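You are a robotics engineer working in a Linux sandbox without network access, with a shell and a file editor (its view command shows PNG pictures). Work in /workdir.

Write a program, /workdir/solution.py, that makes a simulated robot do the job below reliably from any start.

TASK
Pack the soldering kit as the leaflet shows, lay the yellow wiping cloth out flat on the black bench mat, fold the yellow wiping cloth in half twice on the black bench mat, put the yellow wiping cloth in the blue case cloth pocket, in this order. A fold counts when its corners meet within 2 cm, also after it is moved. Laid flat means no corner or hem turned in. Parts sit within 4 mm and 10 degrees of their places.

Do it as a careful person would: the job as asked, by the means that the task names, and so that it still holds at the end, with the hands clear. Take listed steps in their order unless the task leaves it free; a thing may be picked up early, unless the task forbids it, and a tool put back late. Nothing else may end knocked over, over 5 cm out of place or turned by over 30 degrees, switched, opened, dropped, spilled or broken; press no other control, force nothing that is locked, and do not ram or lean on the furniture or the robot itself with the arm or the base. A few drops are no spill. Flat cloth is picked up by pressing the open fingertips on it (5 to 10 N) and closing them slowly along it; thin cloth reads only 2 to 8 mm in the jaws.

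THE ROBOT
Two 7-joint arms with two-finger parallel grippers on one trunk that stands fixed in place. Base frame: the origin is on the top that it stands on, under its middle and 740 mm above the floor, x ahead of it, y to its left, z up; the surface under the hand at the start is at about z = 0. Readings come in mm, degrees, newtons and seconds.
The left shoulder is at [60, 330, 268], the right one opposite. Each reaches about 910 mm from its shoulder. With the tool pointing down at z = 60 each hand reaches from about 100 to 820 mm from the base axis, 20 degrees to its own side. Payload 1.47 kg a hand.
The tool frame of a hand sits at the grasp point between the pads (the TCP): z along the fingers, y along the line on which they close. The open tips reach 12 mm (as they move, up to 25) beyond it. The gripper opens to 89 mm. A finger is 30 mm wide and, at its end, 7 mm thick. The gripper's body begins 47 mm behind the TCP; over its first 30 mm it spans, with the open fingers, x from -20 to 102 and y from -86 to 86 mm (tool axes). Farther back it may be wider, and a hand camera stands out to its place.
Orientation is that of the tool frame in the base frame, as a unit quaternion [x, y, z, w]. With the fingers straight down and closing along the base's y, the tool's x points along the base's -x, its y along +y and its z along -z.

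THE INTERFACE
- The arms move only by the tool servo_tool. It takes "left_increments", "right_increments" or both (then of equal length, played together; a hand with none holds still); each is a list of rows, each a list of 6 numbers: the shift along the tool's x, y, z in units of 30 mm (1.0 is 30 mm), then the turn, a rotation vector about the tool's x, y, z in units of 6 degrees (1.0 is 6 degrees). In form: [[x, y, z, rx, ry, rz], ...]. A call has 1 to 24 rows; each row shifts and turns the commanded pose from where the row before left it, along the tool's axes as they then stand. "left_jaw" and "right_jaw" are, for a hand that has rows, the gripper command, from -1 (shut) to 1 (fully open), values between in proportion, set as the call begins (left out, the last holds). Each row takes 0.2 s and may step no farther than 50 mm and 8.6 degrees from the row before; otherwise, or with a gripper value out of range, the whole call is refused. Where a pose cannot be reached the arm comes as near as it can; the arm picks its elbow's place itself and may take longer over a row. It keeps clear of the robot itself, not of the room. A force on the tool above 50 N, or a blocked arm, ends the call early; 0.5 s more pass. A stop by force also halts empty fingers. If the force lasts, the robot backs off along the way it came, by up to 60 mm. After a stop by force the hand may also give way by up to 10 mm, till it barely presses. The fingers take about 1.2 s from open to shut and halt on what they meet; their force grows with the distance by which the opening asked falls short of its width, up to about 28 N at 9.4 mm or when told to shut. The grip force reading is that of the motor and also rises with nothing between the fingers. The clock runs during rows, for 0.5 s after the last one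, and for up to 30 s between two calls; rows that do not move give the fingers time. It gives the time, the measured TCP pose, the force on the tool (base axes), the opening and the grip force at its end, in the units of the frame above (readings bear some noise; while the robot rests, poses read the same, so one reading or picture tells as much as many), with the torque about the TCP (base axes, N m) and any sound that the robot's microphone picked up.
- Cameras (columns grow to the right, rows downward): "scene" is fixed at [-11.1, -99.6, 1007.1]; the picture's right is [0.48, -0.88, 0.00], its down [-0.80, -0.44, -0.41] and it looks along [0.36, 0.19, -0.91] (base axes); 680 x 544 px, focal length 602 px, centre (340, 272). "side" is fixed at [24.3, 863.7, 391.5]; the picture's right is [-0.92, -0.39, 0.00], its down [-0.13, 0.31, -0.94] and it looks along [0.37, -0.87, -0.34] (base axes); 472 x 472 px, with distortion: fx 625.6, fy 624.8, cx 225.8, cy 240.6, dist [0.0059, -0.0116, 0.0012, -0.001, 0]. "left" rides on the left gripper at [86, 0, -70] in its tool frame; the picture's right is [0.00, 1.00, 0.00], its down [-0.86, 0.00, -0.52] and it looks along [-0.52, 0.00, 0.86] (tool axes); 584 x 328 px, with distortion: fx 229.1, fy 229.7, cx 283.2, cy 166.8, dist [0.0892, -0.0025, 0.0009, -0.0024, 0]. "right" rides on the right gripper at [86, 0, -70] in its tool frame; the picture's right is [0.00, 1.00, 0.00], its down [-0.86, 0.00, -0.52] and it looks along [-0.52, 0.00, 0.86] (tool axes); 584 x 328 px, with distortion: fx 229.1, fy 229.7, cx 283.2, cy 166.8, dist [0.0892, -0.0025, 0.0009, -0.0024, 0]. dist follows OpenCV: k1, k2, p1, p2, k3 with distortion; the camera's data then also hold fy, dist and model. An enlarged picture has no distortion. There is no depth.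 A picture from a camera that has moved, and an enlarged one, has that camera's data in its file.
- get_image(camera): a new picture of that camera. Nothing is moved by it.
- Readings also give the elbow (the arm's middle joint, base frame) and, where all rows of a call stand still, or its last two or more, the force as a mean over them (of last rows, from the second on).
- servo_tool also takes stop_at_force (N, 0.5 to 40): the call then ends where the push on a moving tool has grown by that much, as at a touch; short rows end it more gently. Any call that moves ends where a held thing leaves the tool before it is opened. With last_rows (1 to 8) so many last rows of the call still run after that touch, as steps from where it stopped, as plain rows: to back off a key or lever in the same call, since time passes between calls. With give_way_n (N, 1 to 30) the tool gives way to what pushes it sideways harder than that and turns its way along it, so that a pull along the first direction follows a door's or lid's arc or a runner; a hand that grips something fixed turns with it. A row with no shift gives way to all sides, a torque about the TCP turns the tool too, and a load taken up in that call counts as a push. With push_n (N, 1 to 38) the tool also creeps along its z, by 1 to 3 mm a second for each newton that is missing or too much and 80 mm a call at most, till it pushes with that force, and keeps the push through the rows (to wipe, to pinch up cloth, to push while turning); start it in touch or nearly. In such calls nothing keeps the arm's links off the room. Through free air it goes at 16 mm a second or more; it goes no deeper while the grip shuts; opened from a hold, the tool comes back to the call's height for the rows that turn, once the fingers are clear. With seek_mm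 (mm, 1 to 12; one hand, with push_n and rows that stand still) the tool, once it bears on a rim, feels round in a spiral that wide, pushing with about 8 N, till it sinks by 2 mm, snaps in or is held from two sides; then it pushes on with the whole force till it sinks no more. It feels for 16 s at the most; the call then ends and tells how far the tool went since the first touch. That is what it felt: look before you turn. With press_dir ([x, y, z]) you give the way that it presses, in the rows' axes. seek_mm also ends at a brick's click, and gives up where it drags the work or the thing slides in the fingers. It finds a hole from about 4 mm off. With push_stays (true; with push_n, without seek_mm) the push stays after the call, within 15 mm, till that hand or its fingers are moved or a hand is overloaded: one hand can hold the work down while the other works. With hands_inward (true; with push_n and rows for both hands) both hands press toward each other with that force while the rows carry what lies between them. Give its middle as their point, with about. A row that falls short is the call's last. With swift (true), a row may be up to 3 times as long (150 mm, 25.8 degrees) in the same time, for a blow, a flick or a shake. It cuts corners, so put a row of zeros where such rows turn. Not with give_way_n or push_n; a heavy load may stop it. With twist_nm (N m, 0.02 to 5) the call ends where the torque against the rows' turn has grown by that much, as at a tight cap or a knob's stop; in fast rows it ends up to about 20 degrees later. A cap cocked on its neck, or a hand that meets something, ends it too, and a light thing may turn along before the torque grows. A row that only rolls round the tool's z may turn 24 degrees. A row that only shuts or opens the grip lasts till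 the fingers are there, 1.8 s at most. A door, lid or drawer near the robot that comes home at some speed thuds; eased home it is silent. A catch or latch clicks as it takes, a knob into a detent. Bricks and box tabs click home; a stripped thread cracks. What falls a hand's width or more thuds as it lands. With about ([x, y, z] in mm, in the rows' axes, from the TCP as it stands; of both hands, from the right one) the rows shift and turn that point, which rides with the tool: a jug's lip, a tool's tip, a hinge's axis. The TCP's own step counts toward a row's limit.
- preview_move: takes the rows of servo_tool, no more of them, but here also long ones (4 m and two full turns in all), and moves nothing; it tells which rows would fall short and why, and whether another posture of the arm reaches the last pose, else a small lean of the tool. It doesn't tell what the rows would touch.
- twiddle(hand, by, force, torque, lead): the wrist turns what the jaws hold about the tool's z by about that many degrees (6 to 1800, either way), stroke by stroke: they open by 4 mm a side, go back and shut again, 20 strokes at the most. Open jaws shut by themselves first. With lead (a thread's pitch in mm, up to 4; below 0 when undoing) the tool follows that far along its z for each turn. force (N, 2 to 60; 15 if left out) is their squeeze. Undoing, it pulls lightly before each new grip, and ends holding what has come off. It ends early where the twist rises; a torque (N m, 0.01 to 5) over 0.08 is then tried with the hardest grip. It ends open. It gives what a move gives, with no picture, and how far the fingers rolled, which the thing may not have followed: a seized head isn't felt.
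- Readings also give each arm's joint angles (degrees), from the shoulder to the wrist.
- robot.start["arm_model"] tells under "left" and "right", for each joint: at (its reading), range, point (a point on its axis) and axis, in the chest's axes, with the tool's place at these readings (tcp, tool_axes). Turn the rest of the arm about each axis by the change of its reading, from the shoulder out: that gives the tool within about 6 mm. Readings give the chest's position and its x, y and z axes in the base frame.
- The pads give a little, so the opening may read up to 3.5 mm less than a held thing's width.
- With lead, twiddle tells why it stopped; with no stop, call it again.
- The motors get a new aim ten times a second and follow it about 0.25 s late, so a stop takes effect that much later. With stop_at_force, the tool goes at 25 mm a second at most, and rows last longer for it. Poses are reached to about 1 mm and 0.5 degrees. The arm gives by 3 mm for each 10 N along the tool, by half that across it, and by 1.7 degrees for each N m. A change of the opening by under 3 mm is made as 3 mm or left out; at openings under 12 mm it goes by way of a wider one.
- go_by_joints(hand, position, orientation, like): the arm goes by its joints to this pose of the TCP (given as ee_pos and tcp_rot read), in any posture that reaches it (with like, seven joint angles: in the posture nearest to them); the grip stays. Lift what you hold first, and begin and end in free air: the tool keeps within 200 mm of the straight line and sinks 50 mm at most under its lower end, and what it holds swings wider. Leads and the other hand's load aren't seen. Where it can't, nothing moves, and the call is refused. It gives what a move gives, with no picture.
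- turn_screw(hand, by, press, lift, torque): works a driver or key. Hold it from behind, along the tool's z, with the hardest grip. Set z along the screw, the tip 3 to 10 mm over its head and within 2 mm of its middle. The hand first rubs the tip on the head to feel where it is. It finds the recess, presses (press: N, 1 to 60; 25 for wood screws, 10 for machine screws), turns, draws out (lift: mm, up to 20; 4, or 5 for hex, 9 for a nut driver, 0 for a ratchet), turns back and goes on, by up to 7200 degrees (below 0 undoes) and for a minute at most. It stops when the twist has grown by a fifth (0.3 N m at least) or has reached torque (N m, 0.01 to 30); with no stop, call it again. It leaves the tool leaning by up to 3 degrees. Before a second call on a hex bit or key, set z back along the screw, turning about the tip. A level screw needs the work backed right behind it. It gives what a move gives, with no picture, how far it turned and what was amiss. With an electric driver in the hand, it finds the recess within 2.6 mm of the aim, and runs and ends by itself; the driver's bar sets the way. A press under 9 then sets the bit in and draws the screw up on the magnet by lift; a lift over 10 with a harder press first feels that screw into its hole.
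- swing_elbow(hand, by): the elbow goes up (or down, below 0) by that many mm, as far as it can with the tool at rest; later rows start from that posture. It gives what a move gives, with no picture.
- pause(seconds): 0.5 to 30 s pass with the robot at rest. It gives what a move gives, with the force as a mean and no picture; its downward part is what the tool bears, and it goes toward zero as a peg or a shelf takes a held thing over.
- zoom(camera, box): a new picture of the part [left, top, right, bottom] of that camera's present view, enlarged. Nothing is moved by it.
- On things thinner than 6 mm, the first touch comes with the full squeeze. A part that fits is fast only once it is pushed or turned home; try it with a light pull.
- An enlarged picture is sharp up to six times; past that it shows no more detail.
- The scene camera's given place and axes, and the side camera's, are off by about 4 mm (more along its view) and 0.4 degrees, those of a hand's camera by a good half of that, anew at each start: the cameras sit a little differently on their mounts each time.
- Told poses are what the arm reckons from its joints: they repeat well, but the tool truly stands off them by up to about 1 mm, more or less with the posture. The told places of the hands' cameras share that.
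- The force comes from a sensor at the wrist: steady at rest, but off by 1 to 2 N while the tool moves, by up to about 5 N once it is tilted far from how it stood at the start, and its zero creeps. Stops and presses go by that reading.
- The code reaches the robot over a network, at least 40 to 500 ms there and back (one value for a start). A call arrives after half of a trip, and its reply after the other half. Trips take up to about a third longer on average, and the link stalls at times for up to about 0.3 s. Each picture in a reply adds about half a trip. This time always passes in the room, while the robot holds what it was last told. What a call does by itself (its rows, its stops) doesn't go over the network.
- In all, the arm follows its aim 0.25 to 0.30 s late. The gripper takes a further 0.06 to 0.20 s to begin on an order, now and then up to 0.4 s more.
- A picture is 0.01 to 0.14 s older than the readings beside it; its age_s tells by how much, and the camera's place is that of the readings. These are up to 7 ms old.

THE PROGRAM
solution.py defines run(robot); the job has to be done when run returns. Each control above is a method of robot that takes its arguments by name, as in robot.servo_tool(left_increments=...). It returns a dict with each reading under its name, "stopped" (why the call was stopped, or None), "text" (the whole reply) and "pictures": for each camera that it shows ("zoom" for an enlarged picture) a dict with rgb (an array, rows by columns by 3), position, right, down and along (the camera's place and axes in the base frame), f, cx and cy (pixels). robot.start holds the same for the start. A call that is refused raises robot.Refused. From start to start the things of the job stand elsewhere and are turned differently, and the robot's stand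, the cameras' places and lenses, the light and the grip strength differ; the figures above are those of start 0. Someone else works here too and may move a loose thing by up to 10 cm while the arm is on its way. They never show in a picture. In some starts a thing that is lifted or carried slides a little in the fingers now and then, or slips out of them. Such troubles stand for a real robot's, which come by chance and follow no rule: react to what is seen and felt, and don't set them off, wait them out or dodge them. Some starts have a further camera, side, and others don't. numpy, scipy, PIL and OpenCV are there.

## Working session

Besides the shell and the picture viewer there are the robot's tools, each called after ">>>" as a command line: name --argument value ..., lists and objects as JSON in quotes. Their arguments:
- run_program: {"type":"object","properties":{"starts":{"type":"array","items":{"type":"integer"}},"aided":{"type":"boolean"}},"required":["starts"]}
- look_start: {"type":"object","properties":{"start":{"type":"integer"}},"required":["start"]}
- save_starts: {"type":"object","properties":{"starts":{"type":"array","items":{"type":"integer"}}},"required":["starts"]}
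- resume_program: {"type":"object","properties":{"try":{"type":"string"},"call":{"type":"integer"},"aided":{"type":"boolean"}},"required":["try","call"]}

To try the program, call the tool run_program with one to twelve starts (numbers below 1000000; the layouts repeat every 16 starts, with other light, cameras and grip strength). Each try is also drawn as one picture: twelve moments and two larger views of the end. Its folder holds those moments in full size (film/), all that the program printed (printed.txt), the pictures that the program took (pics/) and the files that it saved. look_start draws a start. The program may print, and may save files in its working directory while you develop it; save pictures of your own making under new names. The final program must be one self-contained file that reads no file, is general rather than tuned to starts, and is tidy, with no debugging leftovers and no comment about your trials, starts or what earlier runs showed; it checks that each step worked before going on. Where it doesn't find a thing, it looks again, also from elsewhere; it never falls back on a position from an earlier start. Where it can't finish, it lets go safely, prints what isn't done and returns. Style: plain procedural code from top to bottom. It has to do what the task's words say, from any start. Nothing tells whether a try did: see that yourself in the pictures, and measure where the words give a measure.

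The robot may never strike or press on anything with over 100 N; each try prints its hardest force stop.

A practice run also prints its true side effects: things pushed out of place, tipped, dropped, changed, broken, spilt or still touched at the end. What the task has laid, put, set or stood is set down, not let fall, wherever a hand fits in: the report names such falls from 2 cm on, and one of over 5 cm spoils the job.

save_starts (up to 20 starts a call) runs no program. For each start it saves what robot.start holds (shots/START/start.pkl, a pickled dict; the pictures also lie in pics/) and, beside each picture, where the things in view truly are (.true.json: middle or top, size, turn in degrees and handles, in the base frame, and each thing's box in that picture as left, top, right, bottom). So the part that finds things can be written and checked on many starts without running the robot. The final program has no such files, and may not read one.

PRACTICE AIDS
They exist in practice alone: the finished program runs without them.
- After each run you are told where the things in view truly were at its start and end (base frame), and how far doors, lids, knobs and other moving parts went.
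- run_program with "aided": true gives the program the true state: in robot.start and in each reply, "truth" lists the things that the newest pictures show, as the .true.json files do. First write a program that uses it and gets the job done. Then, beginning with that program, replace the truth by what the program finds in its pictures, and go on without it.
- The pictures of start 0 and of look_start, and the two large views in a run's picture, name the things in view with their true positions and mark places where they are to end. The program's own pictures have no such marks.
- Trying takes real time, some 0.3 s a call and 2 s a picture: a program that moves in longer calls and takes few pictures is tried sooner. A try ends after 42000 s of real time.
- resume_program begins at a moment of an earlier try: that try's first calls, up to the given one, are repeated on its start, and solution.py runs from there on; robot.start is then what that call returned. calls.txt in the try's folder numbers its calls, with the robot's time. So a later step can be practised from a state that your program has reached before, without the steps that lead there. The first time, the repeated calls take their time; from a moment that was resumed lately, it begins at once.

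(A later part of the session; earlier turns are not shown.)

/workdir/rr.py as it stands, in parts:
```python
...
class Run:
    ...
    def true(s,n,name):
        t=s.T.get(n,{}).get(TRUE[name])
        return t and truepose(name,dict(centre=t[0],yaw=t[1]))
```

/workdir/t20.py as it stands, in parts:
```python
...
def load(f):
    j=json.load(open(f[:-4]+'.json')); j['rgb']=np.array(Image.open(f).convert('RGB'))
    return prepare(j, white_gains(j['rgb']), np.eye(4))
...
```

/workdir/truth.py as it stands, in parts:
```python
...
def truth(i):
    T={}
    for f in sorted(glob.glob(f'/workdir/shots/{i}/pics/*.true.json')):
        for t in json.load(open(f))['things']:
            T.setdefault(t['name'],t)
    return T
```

```bash
cd /workdir; cat runs/03[578]_start*/log.txt | grep -E '\] (gel|gas|red|blue|tape|solder|flux|olive|abrasive) [a-z]+ (left|right) ' | sed -E 's/^\[[^]]*\] //' | awk '{print $1,$3,int($4)}' | sort | uniq -c | awk '{a[$2" "$3]=a[$2" "$3]" "$4"x"$1} END{for(k in a) print k, a[k]}' | sort; grep -l 'out of reach' runs/03[578]_start*/spy.txt | while read f; do echo $f $(grep -c 'out of reach' $f); done; python3 - <<'E'
import json,glob
d=json.load(open(glob.glob('/workdir/shots/0/pics/*scene.true.json')[0]))
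d=d if isinstance(d,list) else d.get('things',d)
for t in d:
    if not any(k in t['name'] for k in ('brush','tin','reel','spool','bottle','can','box','block')): print(str({k:v for k,v in t.items() if k!='box'})[:600])
E
```

```text
abrasive left  10x10 11x8 5x5 6x4 7x1 8x10 9x8
abrasive right  2x1 4x3 5x1 7x1 9x1
blue left  11x2
blue right  0x2 1x22 2x11 3x3 4x1 5x4 6x3 7x2 9x2
flux left  1x26 2x5
flux right  1x5 2x1
gas left  0x30 1x3
gas right  0x2 1x3 2x1
gel left  0x2 1x36
gel right  0x2 1x5
olive left  12x1 2x1 3x4 5x7 6x1 8x1
olive right  0x1 11x1 19x2 2x1 22x2 25x1 28x1 3x15 31x1 34x1 37x1 4x7 40x1 5x1
red left  8x1
red right  10x1 11x1 13x1 2x30 3x3 4x5 5x4 7x2 8x3
solder left  0x6 1x21
solder right  0x7 2x1
tape left  4x1 5x9
tape right  12x3 13x1 5x27
runs/035_start19/spy.txt 2
runs/035_start27/spy.txt 2
runs/035_start39/spy.txt 5
runs/035_start5/spy.txt 1
runs/037_start21/spy.txt 1
runs/037_start24/spy.txt 11
runs/037_start35/spy.txt 5
runs/037_start43/spy.txt 2
runs/037_start46/spy.txt 2
runs/038_start107/spy.txt 1
runs/038_start115/spy.txt 2
runs/038_start66/spy.txt 1
runs/038_start69/spy.txt 1
runs/038_start88/spy.txt 33
{'name': 'yellow wiping cloth', 'centre': [309.0, -221.0, 6.0], 'corners': [[168.0, -327.0, 1.0], [441.0, -354.0, 1.0], [446.0, -119.0, 4.0], [175.0, -148.0, 3.0]], 'top_z': 31.0, 'own_corners': [[175.0, -148.0, 3.0], [168.0, -327.0, 1.0], [441.0, -354.0, 1.0], [446.0, -119.0, 4.0]], 'lies_open': 0.64}
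{'name': 'black bench mat', 'top': [322.0, 0.0, 2.0], 'size': [380.0, 335.0], 'yaw': 90.0}
{'name': 'blue case cloth pocket', 'top': [431.0, 330.0, 4.0], 'size': [212.0, 179.0], 'yaw': 90.0}
{'name': 'soldering kit leaflet', 'centre': [595.0, -10.0, 133.0], 'size': [420.0, 193.0, 265.0], 'yaw': -90.0, 'tilt': 0, 'foot_top_z': [0.0, 265.0]}
{'name': 'yellow pipe tail', 'centre': [363.0, -386.0, 49.0], 'size': [15.0, 15.0, 85.0], 'yaw': 90.0, 'tilt': 0, 'foot_top_z': [6.0, 91.0]}
{'name': 'blue pipe tail', 'centre': [311.0, -386.0, 49.0], 'size': [15.0, 15.0, 85.0], 'yaw': 90.0, 'tilt': 0, 'foot_top_z': [6.0, 91.0]}
{'name': 'blue soldering case', 'centre': [345.0, 330.0, 19.0], 'size': [220.0, 360.0, 38.0], 'yaw': -90.0, 'tilt': 0, 'foot_top_z': [0.0, 38.0]}
```

```bash
cd /workdir; sed -n '1,/PACKED/p' runs/038_start100/log.txt | grep -v -E 'cannot|in hand|  case|seated|lowered|before grip|gripped' | cut -c1-170 | head -50
```

```text
[   0   0.0 #0] V {'roll': 3, 'short': 47, 'arc': 90, 'wipe': 30, 'wipez': 16, 'W2': 54, 'W3': 44, 'phi': 1}
[ 102  30.4 #14] calibrate scene 0.98 [-0.7 -0.6 -0.5]
[ 131  39.2 #17] calibrate right 1.0 [0.  1.  0.5]
[ 131  39.2 #17] case [345.2 330.9   0. ] -0.03 [array([-0.7, -0.6, -0.5]), array([ 0. , -0.9,  0.4]), array([0. , 1. , 0.5])]
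[ 172  49.6 #22] missing []
[ 191  49.6 #24] gel bottle left 1.0 [234.4 137.9  66.5  15.    0.    0. ] [315.  343.8  68.5  15.    0.    0. ] [126, 126, 114]
[ 304  91.2 #35]   OFF stopped in row 5 (left hand): the held thing left the tool; the commanded pose is now the measured one [233.  138.1 126.4  15.1  -0.1   0.1] [233.2
[ 304  91.2 #35] LOST gel bottle 21.6 [233.  138.1 126.4  15.1  -0.1   0.1]
[ 367  98.3 #42] gel bottle left 1.0 [234.5 138.2  66.5  45.    0.    0. ] [315.  343.8  68.5  45.    0.    0. ] [126, 126, 114]
[ 542 154.7 #65] gas can left 0.0 [436.3 115.7  80.9  45.    0.    0. ] [315.  404.8  82.9  45.    0.    0. ] [177, 177, 129]
[ 637 183.1 #77]   OFF stopped in row 7 (left hand): the held thing left the tool; the commanded pose is now the measured one [381.6 247.5 175.8  45.    0.    0. ] [315. 
[ 637 183.1 #77] LOST gas can 29.2 [381.6 247.5 175.8  45.    0.    0. ]
[ 671 188.1 #83] gas can left 1.0 [406.8 185.8  80.9  45.    0.    0. ] [315.  404.8  82.9  45.    0.    0. ] [177, 177, 129]
[ 833 236.8 #107] red brush right 2.3 [275.4  67.7  32.8  -6.1 -23.    0. ] [315.  273.   67.6 -90.   67.   -0. ] [138, 138, 114]
[1045 292.4 #131] blue brush right 2.4 [268.4   3.7  32.8   9.1 -23.    0. ] [314.9 229.1  67.6 -90.   67.   -0. ] [174, 174, 114]
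[1181 337.4 #155] tape spool right 5.0 [250.5 -88.9  37.8 -15.    0.    0. ] [253.  258.   39.8 -15.    0.    0. ] [92, 92, 68]
[1357 381.9 #180] solder reel left 1.6 [348.6 143.9  43.1  15.    0.    0. ] [253.  326.9  45.1  15.    0.    0. ] [97, 97, 97, 73]
[1389 390.9 #184]   not picked None 61.2
[1396 390.9 #186] solder reel left 0.6 [282.3 126.8  43.1  15.    0.    0. ] [253.  326.9  45.1  15.    0.    0. ] [97, 97, 73]
[1495 419.1 #207] flux tin left 1.2 [418.4 -71.3  39.3  15.    0.    0. ] [253.  400.8  41.3  15.    0.    0. ] [177, 177, 69]
[1647 461.6 #233] olive box right 3.5 [382.7  39.2  40.6 -80.1   0.    0. ] [196.1 276.   42.6 -90.    0.    0. ] [83, 83, 83, 71]
[1833 510.8 #272] abrasive block left 9.2 [155.   31.9  41.2 123.6  20.    0. ] [196.1 384.1  43.2  90.   20.   -0. ] [203, 203, 203, 71]
[1949 544.2 #288] LOST abrasive block 31.9 [196.4 383.3  71.4  89.8  20.   -0.1]
[2055 573.4 #299]   rewinding left [95.6, -93.4, -25.4, 102.5, -71.4, 153.1, -122.2]
[2109 575.8 #317] abrasive block left 10.4 [161.9  29.4  33.9  33.5  25.   -0. ] [198.7 375.   35.9   0.   25.    0. ] [100, 100, 64]
[2170 604.1 #328]   OFF stopped in row 1 (left hand): the held thing left the tool; the commanded pose is now the measured one [162.4  30.5  99.7  33.3  24.6   0. ] [198.
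[2170 604.1 #328] LOST abrasive block 66.8 [162.4  30.5  99.7  33.3  24.6   0. ]
[2209 612.8 #335] abrasive block right 2.3 [ 189.5   53.7   24.7 -131.1  -23.     0. ] [322.   38.9  23.1 -90.   67.    0. ] [61, 61, 37]
[2245 627.4 #340]   not picked None 88.8
[2304 643.0 #358] abrasive block left 9.5 [177.   46.6  41.2 136.4  20.    0. ] [195.7 380.3  43.2  90.   20.    0. ] [203, 203, 203, 71]
[2337 656.7 #363]   not picked None 46.0
[2367 667.9 #368] abrasive block right 5.3 [ 187.8   52.8   24.7 -133.8  -23.     0. ] [322.   38.9  23.1 -90.   67.    0. ] [61, 61, 37]
[2395 679.5 #373]   not picked None 88.8
[2447 695.3 #391] abrasive block left 10.5 [183.   45.   33.9  46.3  25.    0. ] [198.7 375.   35.9   0.   25.    0. ] [100, 100, 64]
[2473 707.1 #395]   not picked None 88.8
[2478 707.1 #397] abrasive block left 6.7 [188.9  52.2  24.7 226.5 -23.    0. ] [315.6  47.3  23.1 165.   67.    0. ] [61, 61, 37]
[2642 747.6 #433] abrasive block left 11.2 [319.1  46.4  33.9 165.   25.    0. ] [198.7 375.   35.9   0.   25.    0. ] [184, 184, 184, 64]
[2785 800.8 #458] PACKED
```

```bash
cd /workdir; sed -n '/#272/,/PACKED/p' runs/038_start100/log.txt | grep -v cannot | cut -c1-170; grep -E '^#(28[0-9]) ' runs/038_start100/spy.txt | sed -E 's/right_[a-z_ ]*: [^|]*\|//g; s/chest[^|]*\|?//g; s/left_(tcp|ft|elbow|mean|grasp)[^|]*\|//g' | cut -c1-400; python3 - <<'E'
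import ast
for l in open('/workdir/runs/038_start100/truth.txt'):
    n,r=l.split(' ',1)
    if 270<int(n)<440:
        for t in ast.literal_eval(r):
            if 'abrasive' in t[0]: print(n,t[1:4],end=' ; ')
E
```

```text
[1833 510.8 #272] abrasive block left 9.2 [155.   31.9  41.2 123.6  20.    0. ] [196.1 384.1  43.2  90.   20.   -0. ] [203, 203, 203, 71]
[1888 530.5 #280]   before grip False 0.96 [ 0.6 -1.3  0. ]
[1896 532.7 #282]   gripped 0.9 [ 0.1 -0.4  0. ] 31.9
[1945 544.2 #287]   in hand 0.7106441 [0. 0. 0.] 0.7106441 [0. 0. 0.]
[1949 544.2 #288]   case 0.0 [0. 0. 0.]
[1949 544.2 #288] LOST abrasive block 31.9 [196.4 383.3  71.4  89.8  20.   -0.1]
[2055 573.4 #299]   rewinding left [95.6, -93.4, -25.4, 102.5, -71.4, 153.1, -122.2]
[2065 575.8 #301]   case 0.9 [-0.4 -3.6  4.8]
[2109 575.8 #317] abrasive block left 10.4 [161.9  29.4  33.9  33.5  25.   -0. ] [198.7 375.   35.9   0.   25.    0. ] [100, 100, 64]
[2149 598.6 #324]   before grip False 0.99 [0.1 0.1 0. ]
[2157 600.8 #326]   gripped 0.98 [-0.6  0.7  0. ] 78.0
[2170 604.1 #328]   OFF stopped in row 1 (left hand): the held thing left the tool; the commanded pose is now the measured one [162.4  30.5  99.7  33.3  24.6   0. ] [198.
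[2170 604.1 #328] LOST abrasive block 66.8 [162.4  30.5  99.7  33.3  24.6   0. ]
[2199 612.8 #332]   case 0.88 [-0.  -0.1  4.8]
[2209 612.8 #335] abrasive block right 2.3 [ 189.5   53.7   24.7 -131.1  -23.     0. ] [322.   38.9  23.1 -90.   67.    0. ] [61, 61, 37]
[2245 627.4 #340]   not picked None 88.8
[2304 643.0 #358] abrasive block left 9.5 [177.   46.6  41.2 136.4  20.    0. ] [195.7 380.3  43.2  90.   20.    0. ] [203, 203, 203, 71]
[2337 656.7 #363]   not picked None 46.0
[2367 667.9 #368] abrasive block right 5.3 [ 187.8   52.8   24.7 -133.8  -23.     0. ] [322.   38.9  23.1 -90.   67.    0. ] [61, 61, 37]
[2395 679.5 #373]   not picked None 88.8
[2447 695.3 #391] abrasive block left 10.5 [183.   45.   33.9  46.3  25.    0. ] [198.7 375.   35.9   0.   25.    0. ] [100, 100, 64]
[2473 707.1 #395]   not picked None 88.8
[2478 707.1 #397] abrasive block left 6.7 [188.9  52.2  24.7 226.5 -23.    0. ] [315.6  47.3  23.1 165.   67.    0. ] [61, 61, 37]
[2523 726.7 #405]   before grip False 0.99 [-0.5 -0.5  0. ]
[2533 729.1 #407]   gripped 0.9 [ 0.  -0.4 -0.8] 78.0
[2642 747.6 #433] abrasive block left 11.2 [319.1  46.4  33.9 165.   25.    0. ] [198.7 375.   35.9   0.   25.    0. ] [184, 184, 184, 64]
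[2681 768.5 #441]   before grip False 0.99 [0.  0.3 0. ]
[2690 770.8 #443]   gripped 0.99 [ 0.1 -0.8  0. ] 78.0
[2738 784.0 #448]   in hand 0.5998669 [ 0. -3.  0.] 0.7217935 [ 0.5 -6.   0. ]
[2741 784.0 #449]   case 0.97 [ 0.6  0.7 -2. ]
[2759 790.1 #452]   lowered (0, 0) True [-0.1  0.5  0.4  0.1  0.2  0.1]
[2770 793.0 #455]   seated 0.9 [-0.1  2.7 19.5] 0.99070096
[2785 800.8 #458] PACKED
#280 zoom real 2.1 sim 530.5 {'camera': 'left', 'box': [101, 119, 460, 321]} 
#281 servo_tool real 5.1 sim 532.7 {'left_increments': 1, 'left_jaw': -0.5280898876404494} time: 532.7 | left_ee_pos: [154.8, 31.7, 41.7] |  left_force: [0.5, 0.7, -0.8] |   left_opening: 31.9 |  left_joint angles: [108.9, -10.1, -50.2, 165.8, -87.1, 8.1, 86.9] |           left joints allow a turn about the tool's z of: [260.0, -90.0] |  
#282 zoom real 2.6 sim 532.7 {'camera': 'left', 'box': [100, 117, 461, 319]} 
#283 servo_tool real 11.1 sim 535.9 {'left_increments': 8} time: 535.9 | left_ee_pos: [154.5, 31.9, 203.3] |  left_force: [0.3, 0.7, -1.4] |  left_opening: 31.9 |  left_joint angles: [112.0, -54.8, -33.8, 162.2, -45.7, 56.6, 52.7] |          left joints allow a turn about the tool's z of: [250.0, -210.0] |  
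#284 servo_tool real 9.3 sim 538.7 {'left_increments': 9} time: 538.7 | left_ee_pos: [319.9, 153.0, 202.2] |  left_force: [0.5, 0.7, -1.4] |  left_opening: 31.9 |  left_joint angles: [92.6, -79.5, -56.9, 157.0, -55.7, 72.3, 0.7] |          left joints allow a turn about the tool's z of: [190.0, -270.0] |  
#285 servo_tool real 14.5 sim 541.8 {'left_increments': 11} time: 541.8 | left_ee_pos: [196.3, 384.8, 203.9] |  left_force: [0.7, 0.8, -1.2] |  left_opening: 31.9 |  left_joint angles: [28.4, -99.3, -47.4, 161.0, -31.3, 106.0, -69.9] |          left joints allow a turn about the tool's z of: [30.0, -270.0] |  
#286 servo_tool real 11.0 sim 544.2 {'left_increments': 7} time: 544.2 | left_ee_pos: [196.4, 383.3, 71.4] |  left_force: [0.7, 0.6, -1.3] |  left_opening: 31.9 |  left_joint angles: [8.3, -97.6, -80.0, 175.7, -60.6, 96.3, -83.5] |          left joints allow a turn about the tool's z of: [30.0, -270.0] |  
#287 zoom real 2.6 sim 544.2 {'camera': 'left', 'box': [100, 116, 461, 318]} 
#288 get_image real 4.2 sim 544.2 {'camera': 'left'} 
#289 preview_move real 2.9 sim 544.2 {'left_increments': 4} every row is in reach
271 ([158.0, 26.0, 15.0], -56.0, 0) ; 272 ([158.0, 26.0, 15.0], -56.0, 0) ; 273 ([158.0, 26.0, 15.0], -56.0, 0) ; 274 ([158.0, 26.0, 15.0], -56.0, 0) ; 275 ([158.0, 26.0, 15.0], -56.0, 0) ; 276 ([158.0, 26.0, 15.0], -56.0, 0) ; 277 ([158.0, 26.0, 15.0], -56.0, 0) ; 278 ([158.0, 26.0, 15.0], -56.0, 0) ; 279 ([158.0, 26.0, 15.0], -56.0, 0) ; 280 ([158.0, 26.0, 15.0], -56.0, 0) ; 281 ([158.0, 26.0, 15.0], -57.0, 0) ; 282 ([158.0, 26.0, 15.0], -57.0, 0) ; 283 ([158.0, 26.0, 177.0], -57.0, 0) ; 284 ([322.0, 147.0, 176.0], -73.0, 0) ; 285 ([196.0, 378.0, 177.0], -90.0, 0) ; 286 ([196.0, 377.0, 45.0], -90.0, 0) ; 287 ([196.0, 377.0, 45.0], -90.0, 0) ; 288 ([196.0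, 377.0, 45.0], -90.0, 0) ; 289 ([196.0, 377.0, 45.0], -90.0, 0) ; 290 ([197.0, 377.0, 177.0], -90.0, 0) ; 291 ([321.0, 145.0, 177.0], -73.0, 0) ; 292 ([158.0, 27.0, 176.0], -57.0, 0) ; 293 ([159.0, 27.0, 40.0], -56.0, 0) ; 294 ([159.0, 27.0, 15.0], -56.0, 0) ; 295 ([159.0, 26.0, 15.0], -56.0, 0) ; 296 ([159.0, 26.0, 15.0], -56.0, 0) ; 297 ([159.0, 26.0, 15.0], -56.0, 0) ; 298 ([159.0, 26.0, 15.0], -56.0, 0) ; 299 ([159.0, 26.0, 15.0], -56.0, 0) ; 300 ([159.0, 26.0, 15.0], -56.0, 0) ; 301 ([159.0, 26.0, 15.0], -56.0, 0) ; 302 ([159.0, 26.0, 15.0], -56.0, 0) ; 303 ([159.0, 26.0, 15.0], -56.0, 0) ; 304 ([159.0, 26.0, 15.0], -56.0, 0) ; 305 ([159.0, 26.0, 15.0], -56.0, 0) ; 306 ([159.0, 26.0, 15.0], -56.0, 0) ; 307 ([159.0, 26.0, 15.0], -56.0, 0) ; 308 ([159.0, 26.0, 15.0], -56.0, 0) ; 309 ([159.0, 26.0, 15.0], -56.0, 0) ; 310 ([159.0, 26.0, 15.0], -56.0, 0) ; 311 ([159.0, 26.0, 15.0], -56.0, 0) ; 312 ([159.0, 26.0, 15.0], -56.0, 0) ; 313 ([159.0, 26.0, 15.0], -56.0, 0) ; 314 ([159.0, 26.0, 15.0], -56.0, 0) ; 315 ([159.0, 26.0, 15.0], -56.0, 0) ; 316 ([159.0, 26.0, 15.0], -56.0, 0) ; 317 ([159.0, 26.0, 15.0], -56.0, 0) ; 318 ([159.0, 26.0, 15.0], -56.0, 0) ; 319 ([159.0, 26.0, 15.0], -56.0, 0) ; 320 ([159.0, 26.0, 15.0], -56.0, 0) ; 321 ([159.0, 26.0, 15.0], -56.0, 0) ; 322 ([159.0, 26.0, 15.0], -56.0, 0) ; 323 ([159.0, 26.0, 15.0], -56.0, 0) ; 324 ([159.0, 26.0, 15.0], -56.0, 0) ; 325 ([159.0, 27.0, 15.0], -56.0, 0) ; 326 ([159.0, 27.0, 15.0], -56.0, 0) ; 327 ([159.0, 27.0, 57.0], -56.0, 10) ; 328 ([183.0, 45.0, 18.0], -43.0, 90) ; 329 ([183.0, 45.0, 18.0], -43.0, 90) ; 330 ([183.0, 45.0, 18.0], -43.0, 90) ; 331 ([183.0, 45.0, 18.0], -43.0, 90) ; 332 ([183.0, 45.0, 18.0], -43.0, 90) ; 333 ([183.0, 45.0, 18.0], -43.0, 90) ; 334 ([183.0, 45.0, 18.0], -43.0, 90) ; 335 ([183.0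, 45.0, 18.0], -43.0, 90) ; 336 ([183.0, 45.0, 18.0], -43.0, 90) ; 337 ([183.0, 45.0, 18.0], -43.0, 90) ; 338 ([183.0, 45.0, 18.0], -43.0, 90) ; 339 ([183.0, 45.0, 18.0], -43.0, 90) ; 340 ([183.0, 45.0, 18.0], -43.0, 90) ; 341 ([183.0, 45.0, 18.0], -43.0, 90) ; 342 ([183.0, 45.0, 18.0], -43.0, 90) ; 343 ([183.0, 45.0, 18.0], -43.0, 90) ; 344 ([183.0, 45.0, 18.0], -43.0, 90) ; 345 ([183.0, 45.0, 18.0], -43.0, 90) ; 346 ([183.0, 45.0, 18.0], -43.0, 90) ; 347 ([183.0, 45.0, 18.0], -43.0, 90) ; 348 ([183.0, 45.0, 18.0], -43.0, 90) ; 349 ([183.0, 45.0, 18.0], -43.0, 90) ; 350 ([183.0, 45.0, 18.0], -43.0, 90) ; 351 ([183.0, 45.0, 18.0], -43.0, 90) ; 352 ([183.0, 45.0, 18.0], -43.0, 90) ; 353 ([183.0, 45.0, 18.0], -43.0, 90) ; 354 ([183.0, 45.0, 18.0], -43.0, 90) ; 355 ([183.0, 45.0, 18.0], -43.0, 90) ; 356 ([183.0, 45.0, 18.0], -43.0, 90) ; 357 ([183.0, 45.0, 18.0], -43.0, 90) ; 358 ([183.0, 45.0, 18.0], -43.0, 90) ; 359 ([183.0, 45.0, 18.0], -43.0, 90) ; 360 ([183.0, 45.0, 18.0], -43.0, 90) ; 361 ([183.0, 45.0, 18.0], -43.0, 90) ; 362 ([183.0, 45.0, 18.0], -43.0, 90) ; 363 ([183.0, 45.0, 18.0], -43.0, 90) ; 364 ([183.0, 45.0, 18.0], -43.0, 90) ; 365 ([183.0, 45.0, 18.0], -43.0, 90) ; 366 ([183.0, 45.0, 18.0], -43.0, 90) ; 367 ([183.0, 45.0, 18.0], -43.0, 90) ; 368 ([183.0, 45.0, 18.0], -43.0, 90) ; 369 ([183.0, 45.0, 18.0], -43.0, 90) ; 370 ([183.0, 45.0, 18.0], -43.0, 90) ; 371 ([183.0, 45.0, 18.0], -43.0, 90) ; 372 ([183.0, 45.0, 18.0], -43.0, 90) ; 373 ([183.0, 45.0, 18.0], -43.0, 90) ; 374 ([183.0, 45.0, 18.0], -43.0, 90) ; 375 ([183.0, 45.0, 18.0], -43.0, 90) ; 376 ([183.0, 45.0, 18.0], -43.0, 90) ; 377 ([183.0, 45.0, 18.0], -43.0, 90) ; 378 ([183.0, 45.0, 18.0], -43.0, 90) ; 379 ([183.0, 45.0, 18.0], -43.0, 90) ; 380 ([183.0, 45.0, 18.0], -43.0, 90) ; 381 ([183.0, 45.0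, 18.0], -43.0, 90) ; 382 ([183.0, 45.0, 18.0], -43.0, 90) ; 383 ([183.0, 45.0, 18.0], -43.0, 90) ; 384 ([183.0, 45.0, 18.0], -43.0, 90) ; 385 ([183.0, 45.0, 18.0], -43.0, 90) ; 386 ([183.0, 45.0, 18.0], -43.0, 90) ; 387 ([183.0, 45.0, 18.0], -43.0, 90) ; 388 ([183.0, 45.0, 18.0], -43.0, 90) ; 389 ([183.0, 45.0, 18.0], -43.0, 90) ; 390 ([183.0, 45.0, 18.0], -43.0, 90) ; 391 ([183.0, 45.0, 18.0], -43.0, 90) ; 392 ([183.0, 45.0, 18.0], -43.0, 90) ; 393 ([183.0, 45.0, 18.0], -43.0, 90) ; 394 ([183.0, 45.0, 18.0], -43.0, 90) ; 395 ([183.0, 45.0, 18.0], -43.0, 90) ; 396 ([183.0, 45.0, 18.0], -43.0, 90) ; 397 ([183.0, 45.0, 18.0], -43.0, 90) ; 398 ([183.0, 45.0, 18.0], -43.0, 90) ; 399 ([183.0, 45.0, 18.0], -43.0, 90) ; 400 ([183.0, 45.0, 18.0], -43.0, 90) ; 401 ([183.0, 45.0, 18.0], -43.0, 90) ; 402 ([183.0, 45.0, 18.0], -43.0, 90) ; 403 ([183.0, 45.0, 18.0], -43.0, 90) ; 404 ([183.0, 45.0, 18.0], -43.0, 90) ; 405 ([183.0, 45.0, 18.0], -43.0, 90) ; 406 ([182.0, 46.0, 18.0], -43.0, 90) ; 407 ([182.0, 46.0, 18.0], -43.0, 90) ; 408 ([182.0, 46.0, 53.0], -43.0, 90) ; 409 ([318.0, 46.0, 53.0], -102.0, 4) ; 410 ([324.0, 45.0, 53.0], -105.0, 0) ; 411 ([322.0, 45.0, 28.0], -105.0, 0) ; 412 ([323.0, 46.0, 15.0], -105.0, 0) ; 413 ([322.0, 46.0, 15.0], -105.0, 0) ; 414 ([322.0, 46.0, 15.0], -105.0, 0) ; 415 ([322.0, 46.0, 15.0], -105.0, 0) ; 416 ([322.0, 46.0, 15.0], -105.0, 0) ; 417 ([322.0, 46.0, 15.0], -105.0, 0) ; 418 ([322.0, 46.0, 15.0], -105.0, 0) ; 419 ([322.0, 46.0, 15.0], -105.0, 0) ; 420 ([322.0, 46.0, 15.0], -105.0, 0) ; 421 ([322.0, 46.0, 15.0], -105.0, 0) ; 422 ([322.0, 46.0, 15.0], -105.0, 0) ; 423 ([322.0, 46.0, 15.0], -105.0, 0) ; 424 ([322.0, 46.0, 15.0], -105.0, 0) ; 425 ([322.0, 46.0, 15.0], -105.0, 0) ; 426 ([322.0, 46.0, 15.0], -105.0, 0) ; 427 ([322.0, 46.0, 15.0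], -105.0, 0) ; 428 ([322.0, 46.0, 15.0], -105.0, 0) ; 429 ([322.0, 46.0, 15.0], -105.0, 0) ; 430 ([322.0, 46.0, 15.0], -105.0, 0) ; 431 ([322.0, 46.0, 15.0], -105.0, 0) ; 432 ([322.0, 46.0, 15.0], -105.0, 0) ; 433 ([322.0, 46.0, 15.0], -105.0, 0) ; 434 ([322.0, 46.0, 15.0], -105.0, 0) ; 435 ([322.0, 46.0, 15.0], -105.0, 0) ; 436 ([322.0, 46.0, 15.0], -105.0, 0) ; 437 ([322.0, 46.0, 15.0], -105.0, 0) ; 438 ([322.0, 46.0, 15.0], -105.0, 0) ; 439 ([322.0, 46.0, 15.0], -105.0, 0) ; 
```

```bash
cd /workdir; cat src/c_find.py; for s in 035_start19 035_start27 035_start39 035_start5 037_start21 037_start35 037_start43 037_start46 038_start107 038_start115 038_start66 038_start69; do grep 'out of reach' runs/$s/spy.txt | python3 -c "
import sys,re
for l in sys.stdin:
    h=re.search(r'(left|right) hand out of reach',l).group(1)
    print('$s',l.split()[0],h,re.search(h+r'_ee_pos: ([^|]*)',l).group(1),re.search(r'\(row [^)]*\)',l).group(0)[:90])
"; done
```

```text
# ---------------------------------------------------------------- finding things

BENCH_CORNER, BENCH_SIZE = np.array([60, -750]), np.array([560, 1500])


def find_pattern(view, image, pattern, height):
    """The level pose at which a weight pattern (4 mm cells) best matches an image of a view."""
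    corner = BENCH_CORNER - 200
    plan = bench_map(view, image, corner, tuple((BENCH_SIZE + 400) // 4), 4, height)
    middle = (np.array(pattern.shape[::-1]) - 1) / 2
    best = -np.inf, None
    for angle in range(-24, 25, 3):
        turned = cv2.warpAffine(pattern, cv2.getRotationMatrix2D(tuple(middle), angle, 1), pattern.shape[::-1])
        _, score, _, (column, row) = cv2.minMaxLoc(cv2.matchTemplate(plan, turned, cv2.TM_CCORR))
        if score > best[0]:
            best = score, frame((*(corner + 4 * (np.array([row, column]) + middle[::-1])), 0), turn('z', angle))
    return best[1]


def pattern_cells(half):
    """The x and y of a pattern's cells, with room to turn it."""
    axis = np.arange(-max(half) - 60, max(half) + 61, 4.0)
    return np.meshgrid(axis, axis, indexing='ij')


def find_case(view, solids=()):
    x, y = pattern_cells(CASE_HALF)
    inside = (np.abs(x) < CASE_HALF[0]) & (np.abs(y) < CASE_HALF[1])
    near = (np.abs(x) < CASE_HALF[0] + 24) & (np.abs(y) < CASE_HALF[1] + 24)
    blue = inside & (x > HIGH_FOAM_X[1])
    for part in PARTS.values():
        cx, cy, *half = part['recess']
        if len(half) == 1:
            blue |= np.hypot(x - cx, y - cy) < half[0]
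        else:
            blue |= (np.abs(x - cx) < half[0]) & (np.abs(y - cy) < half[1])
    guess = find_pattern(view, mask(view, 'blue'), np.where(blue, 1, -1.0 * near).astype(np.float32), LOW_FOAM)
    pose, _, support = snap([view], case_edges(solids), guess, (20, 20, 3, .3, .3, 5), 12)
    return frame((*pose[:2, 3], 0), turn('z', heading(pose))), support


def find_mat(view, case):
    x, y = pattern_cells(MAT_HALF)
    depth = np.minimum(MAT_HALF[0] - np.abs(x), MAT_HALF[1] - np.abs(y))
    pattern = np.select([depth > 50, depth > 0, depth > -24], [.3, 1, -1], 0).astype(np.float32)
    beside = [block_around(case, CASE_HALF, CASE_RIM)]
    dark = mask(view, 'mat') * (1 - cover(view, beside)) + .5 * mask(view, 'yellow')
    guess = find_pattern(view, dark, pattern, MAT_TOP)
    edges = level_edges('black', *rectangle(0, 0, *MAT_HALF, MAT_TOP, 30), beside)
    pose, _, support = snap([view], edges, guess, (20, 20, 0, 0, 0, 5), 12)
    return pose, support


def likeness(view, name, poses):
    """For each pose, how well the part's colours fill its outline and end there."""
    ways = lathe((0, 1))[::2, :2]
    scores = []
    for colour, vertices in PARTS[name]['pieces']:
        vertices = vertices[::4] if len(vertices) > 8 else vertices
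        world = np.einsum('pij,vj->pvi', poses[:, :3, :3], vertices) + poses[:, None, :3, 3]
        pixels = project(view, world)
        middle = pixels.mean(1, keepdims=True)
        axis = np.linalg.svd(pixels - middle, full_matrices=False)
        stretch = np.einsum('dk,pk,pkj->pdj', ways, 1 / (axis.S + 1e-6), axis.Vh)
        rim = np.take_along_axis(pixels, (stretch @ pixels.transpose(0, 2, 1)).argmax(2)[..., None], 1)
        rim = (rim + np.roll(rim, 2, 1)) / 2
        outer = rim + unit(stretch + np.roll(stretch, 2, 1)) * 6 * pixels_per_mm(view, world.mean(1))[:, None, None]
        inner = np.concatenate([middle + (rim - middle) * share for share in (.65, .87)], 1)
        image = mask(view, colour)
        score = np.clip(sample(image, inner).mean(1) - sample(image, outer).mean(1), -1, 1)
        score = np.abs(score) if colour == 'steel' else score
        scores.append(score * in_view(view, middle[:, 0]))
    return scores[0] if len(scores) == 1 else .7 * scores[0] + .3 * np.mean(scores[1:], 0)


def postures(name, tipped):
    """The rotations in which a part rests: its usual one, or those after it has tipped over."""
    if is_brush(name):
        return [] if tipped else [turn('y', 90)]
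    return [turn('y', 90)] if tipped else [np.eye(3)]


def resting(name, rotation):
    """The pose of a part that rests in this rotation with its middle over the origin."""
    points = hull_of(name) @ rotation.T
    return frame((*-points.mean(0)[:2], -points[:, 2].min()), rotation)


def find_part(view, name, places, tipped=False):
    """The pose of a part that rests at one of these places, and how sure that is (0 to 1)."""
    colour, vertices = PARTS[name]['pieces'][0]
    best = None, 0.0
    for posture in postures(name, tipped):
        level = resting(name, posture)
        middle = apply(level, vertices.mean(0))
        centres = places + [0, 0, middle[2]]
        pixels = project(view, centres)
        centres = centres[in_view(view, pixels) & (sample(mask(view, colour), pixels) > .3)]
        if not len(centres):
            continue
        spins = [0] if is_round(name) and not is_lying(level) else range(0, 360 if is_round(name) else 180, 12)
        poses = []
        for spin in spins:
            batch = np.repeat([frame(rotation=turn('z', spin)) @ frame(-middle) @ level], len(centres), 0)
            batch[:, :3, 3] += centres
            poses.append(batch)
        scores = np.concatenate([likeness(view, name, batch) for batch in poses])
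        poses, centres = np.concatenate(poses), np.tile(centres, (len(spins), 1))
        for _ in range(3):
            index = scores.argmax()
            if scores[index] < .2:
                break
            best = surer(best, refit(view, name, head_first(view, name, poses[index]), 5))
            scores[np.linalg.norm(centres - centres[index], axis=1) < 20] = 0
    return best


def surer(first, second):
    return second if second[1] > first[1] else first


def head_first(view, name, pose):
    """A lying brush's pose, turned end for end if its bright stem is rather at the other end of the handle."""
    if not is_brush(name):
        return pose
    shades = np.log(view['rgb'].mean(2) + 10)
    poses = [levelled(name, pose), levelled(name, pose) @ frame((0, 0, BRUSH_HANDLE), turn('x', 180))]
    marks = []
    for each in poses:
        strip = lattice([0], np.arange(-3, 3.1), BRUSH_HANDLE + np.arange(3, 13))
        pixels = [project(view, apply(each, strip + [0, side, 0])) for side in (0, 5, -5)]
        middle, left, right = (sample(shades, line).reshape(7, -1) for line in pixels)
        mark = np.median(middle - np.maximum(left, right), axis=1).max() - .3
        facing = unit(view['pose'][:3, 3] - apply(each, (0, 0, BRUSH_HANDLE))) @ each[:3, 2]
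        marks.append(mark if facing > -.45 and in_view(view, pixels[0]).all() else max(mark, 0))
    return poses[int(marks[1] > marks[0] + .08)]


def levelled(name, pose):
    """A lying part's pose, spun about its own axis till its x points up."""
    if not is_lying(pose):
        return pose
    across = unit(np.cross(pose[:3, 2], [0, 0, 1]))
    return frame(pose[:3, 3], np.column_stack([np.cross(across, pose[:3, 2]), across, pose[:3, 2]]))


def refit(view, name, pose, reach, uneven=False):
    """Fits a resting part near a pose. Returns its pose and how sure that is."""
    level = np.abs(pose[2, :3]) < .5
    freedom = np.r_[np.where(level, 10, uneven), np.where(level, uneven, 10)]
    if is_round(name):
        freedom[5] = 0
    pose, _, support = snap([view], part_edges(name), pose, freedom, reach)
    return pose, support * float(ramp(likeness(view, name, pose[None])[0], .3, .5))


def outline_match(view, name, pose, poses):
    """For each of some poses near a given one, how much of the part's outline lies on edges in the picture."""
    shades = np.log(view['rgb'] + 12)
    last = np.array(shades.shape[1::-1]) - 1
    matches = []
    for _, points, normals in part_edges(name)(view, pose):
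        seen = in_view(view, project(view, apply(pose, points)), 12)
        points, normals = points[seen], normals[seen]
        pixels = project(view, np.einsum('pij,vj->pvi', poses[:, :3, :3], points) + poses[:, None, :3, 3])
        across = normals * .6 * pixels_per_mm(view, apply(pose, points))[:, None]
        inner, outer = (np.clip(pixels + side * across, 0, last).astype(int) for side in (-1, 1))
        step = np.linalg.norm(shades[inner[..., 1], inner[..., 0]] - shades[outer[..., 1], outer[..., 0]], axis=-1)
        matches.append(step / (step + .25))
    matches = np.hstack(matches)
    return matches.sum(1) / max(matches.shape[1], 1)
035_start19 #131 left [170.7, 186.5, 96.0]  (row 1: the arm would meet the robot's body; short by 29.0 mm and 0.0 degrees)
035_start19 #214 right [252.7, 355.0, 153.9]  (row 4: the arm is stretched; short by 30.0 mm and 0.0 degrees)
035_start27 #232 left [196.0, 179.0, 48.1]  (row 1: the arm would meet the robot's body; short by 3.0 mm and 0.0 degrees)
035_start27 #296 left [194.8, -358.2, 196.5]  (row 3: the arm is stretched; short by 32.0 mm and 0.0 degrees)
035_start39 #107 right [350.9, 28.4, 225.5]  (row 6: joint 5, 6 at its end (1 is at the shoulder)
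035_start39 #108 right [339.9, -235.3, 285.4]  (row 13: joint 6, 7 at its end (1 is at the shoulder)
035_start39 #109 right [335.1, -235.6, 285.9]  (row 1: joint 6, 7 at its end (1 is at the shoulder)
035_start39 #128 left [346.0, 166.0, 126.2]  (row 16: the arm would meet the robot's body; short by 5.0 mm and 2.0 degrees)
035_start39 #129 left [346.0, 166.1, 126.0]  (row 1: the arm would meet the robot's body; short by 3.0 mm and 1.0 degrees)
035_start5 #335 left [270.0, -316.4, 260.0]  (row 4: the arm is stretched; short by 20.0 mm and 0.0 degrees)
037_start21 #298 left [282.9, -310.8, 259.7]  (row 4: the arm is stretched; short by 7.0 mm and 0.0 degrees)
037_start35 #129 left [172.2, 187.6, 97.7]  (row 1: the arm would meet the robot's body; short by 5.0 mm and 0.0 degrees)
037_start35 #130 left [172.2, 187.6, 97.7]  (row 1: the arm would meet the robot's body; short by 20.0 mm and 0.0 degrees)
037_start35 #221 left [173.1, 186.1, 95.7]  (row 1: the arm would meet the robot's body; short by 3.0 mm and 0.0 degrees)
037_start35 #222 left [173.2, 186.1, 95.9]  (row 1: the arm would meet the robot's body; short by 29.0 mm and 0.0 degrees)
037_start35 #296 right [252.1, 355.8, 144.3]  (row 4: the arm is stretched; short by 39.0 mm and 0.0 degrees)
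037_start43 #137 right [335.9, -478.0, 335.4]  (row 8: joint 3, 7 at its end (1 is at the shoulder)
037_start43 #311 left [200.8, -363.3, 173.8]  (row 2: the arm is stretched; short by 23.0 mm and 0.0 degrees)
037_start46 #112 right [369.9, -254.2, 306.8]  (row 12: joint 6, 7 at its end (1 is at the shoulder)
037_start46 #113 right [359.5, -253.3, 306.7]  (row 1: joint 6, 7 at its end (1 is at the shoulder)
038_start107 #281 left [199.0, -361.6, 177.5]  (row 2: the arm is stretched; short by 19.0 mm and 0.0 degrees)
038_start115 #150 left [173.7, 186.9, 95.5]  (row 1: the arm would meet the robot's body; short by 29.0 mm and 0.0 degrees)
038_start115 #235 right [251.5, 356.2, 143.8]  (row 4: the arm is stretched; short by 39.0 mm and 0.0 degrees)
038_start66 #183 left [348.9, 424.3, 334.2]  (row 10: joint 3, 7 at its end (1 is at the shoulder)
038_start69 #281 left [278.1, -313.6, 259.6]  (row 4: the arm is stretched; short by 13.0 mm and 0.0 degrees)
```

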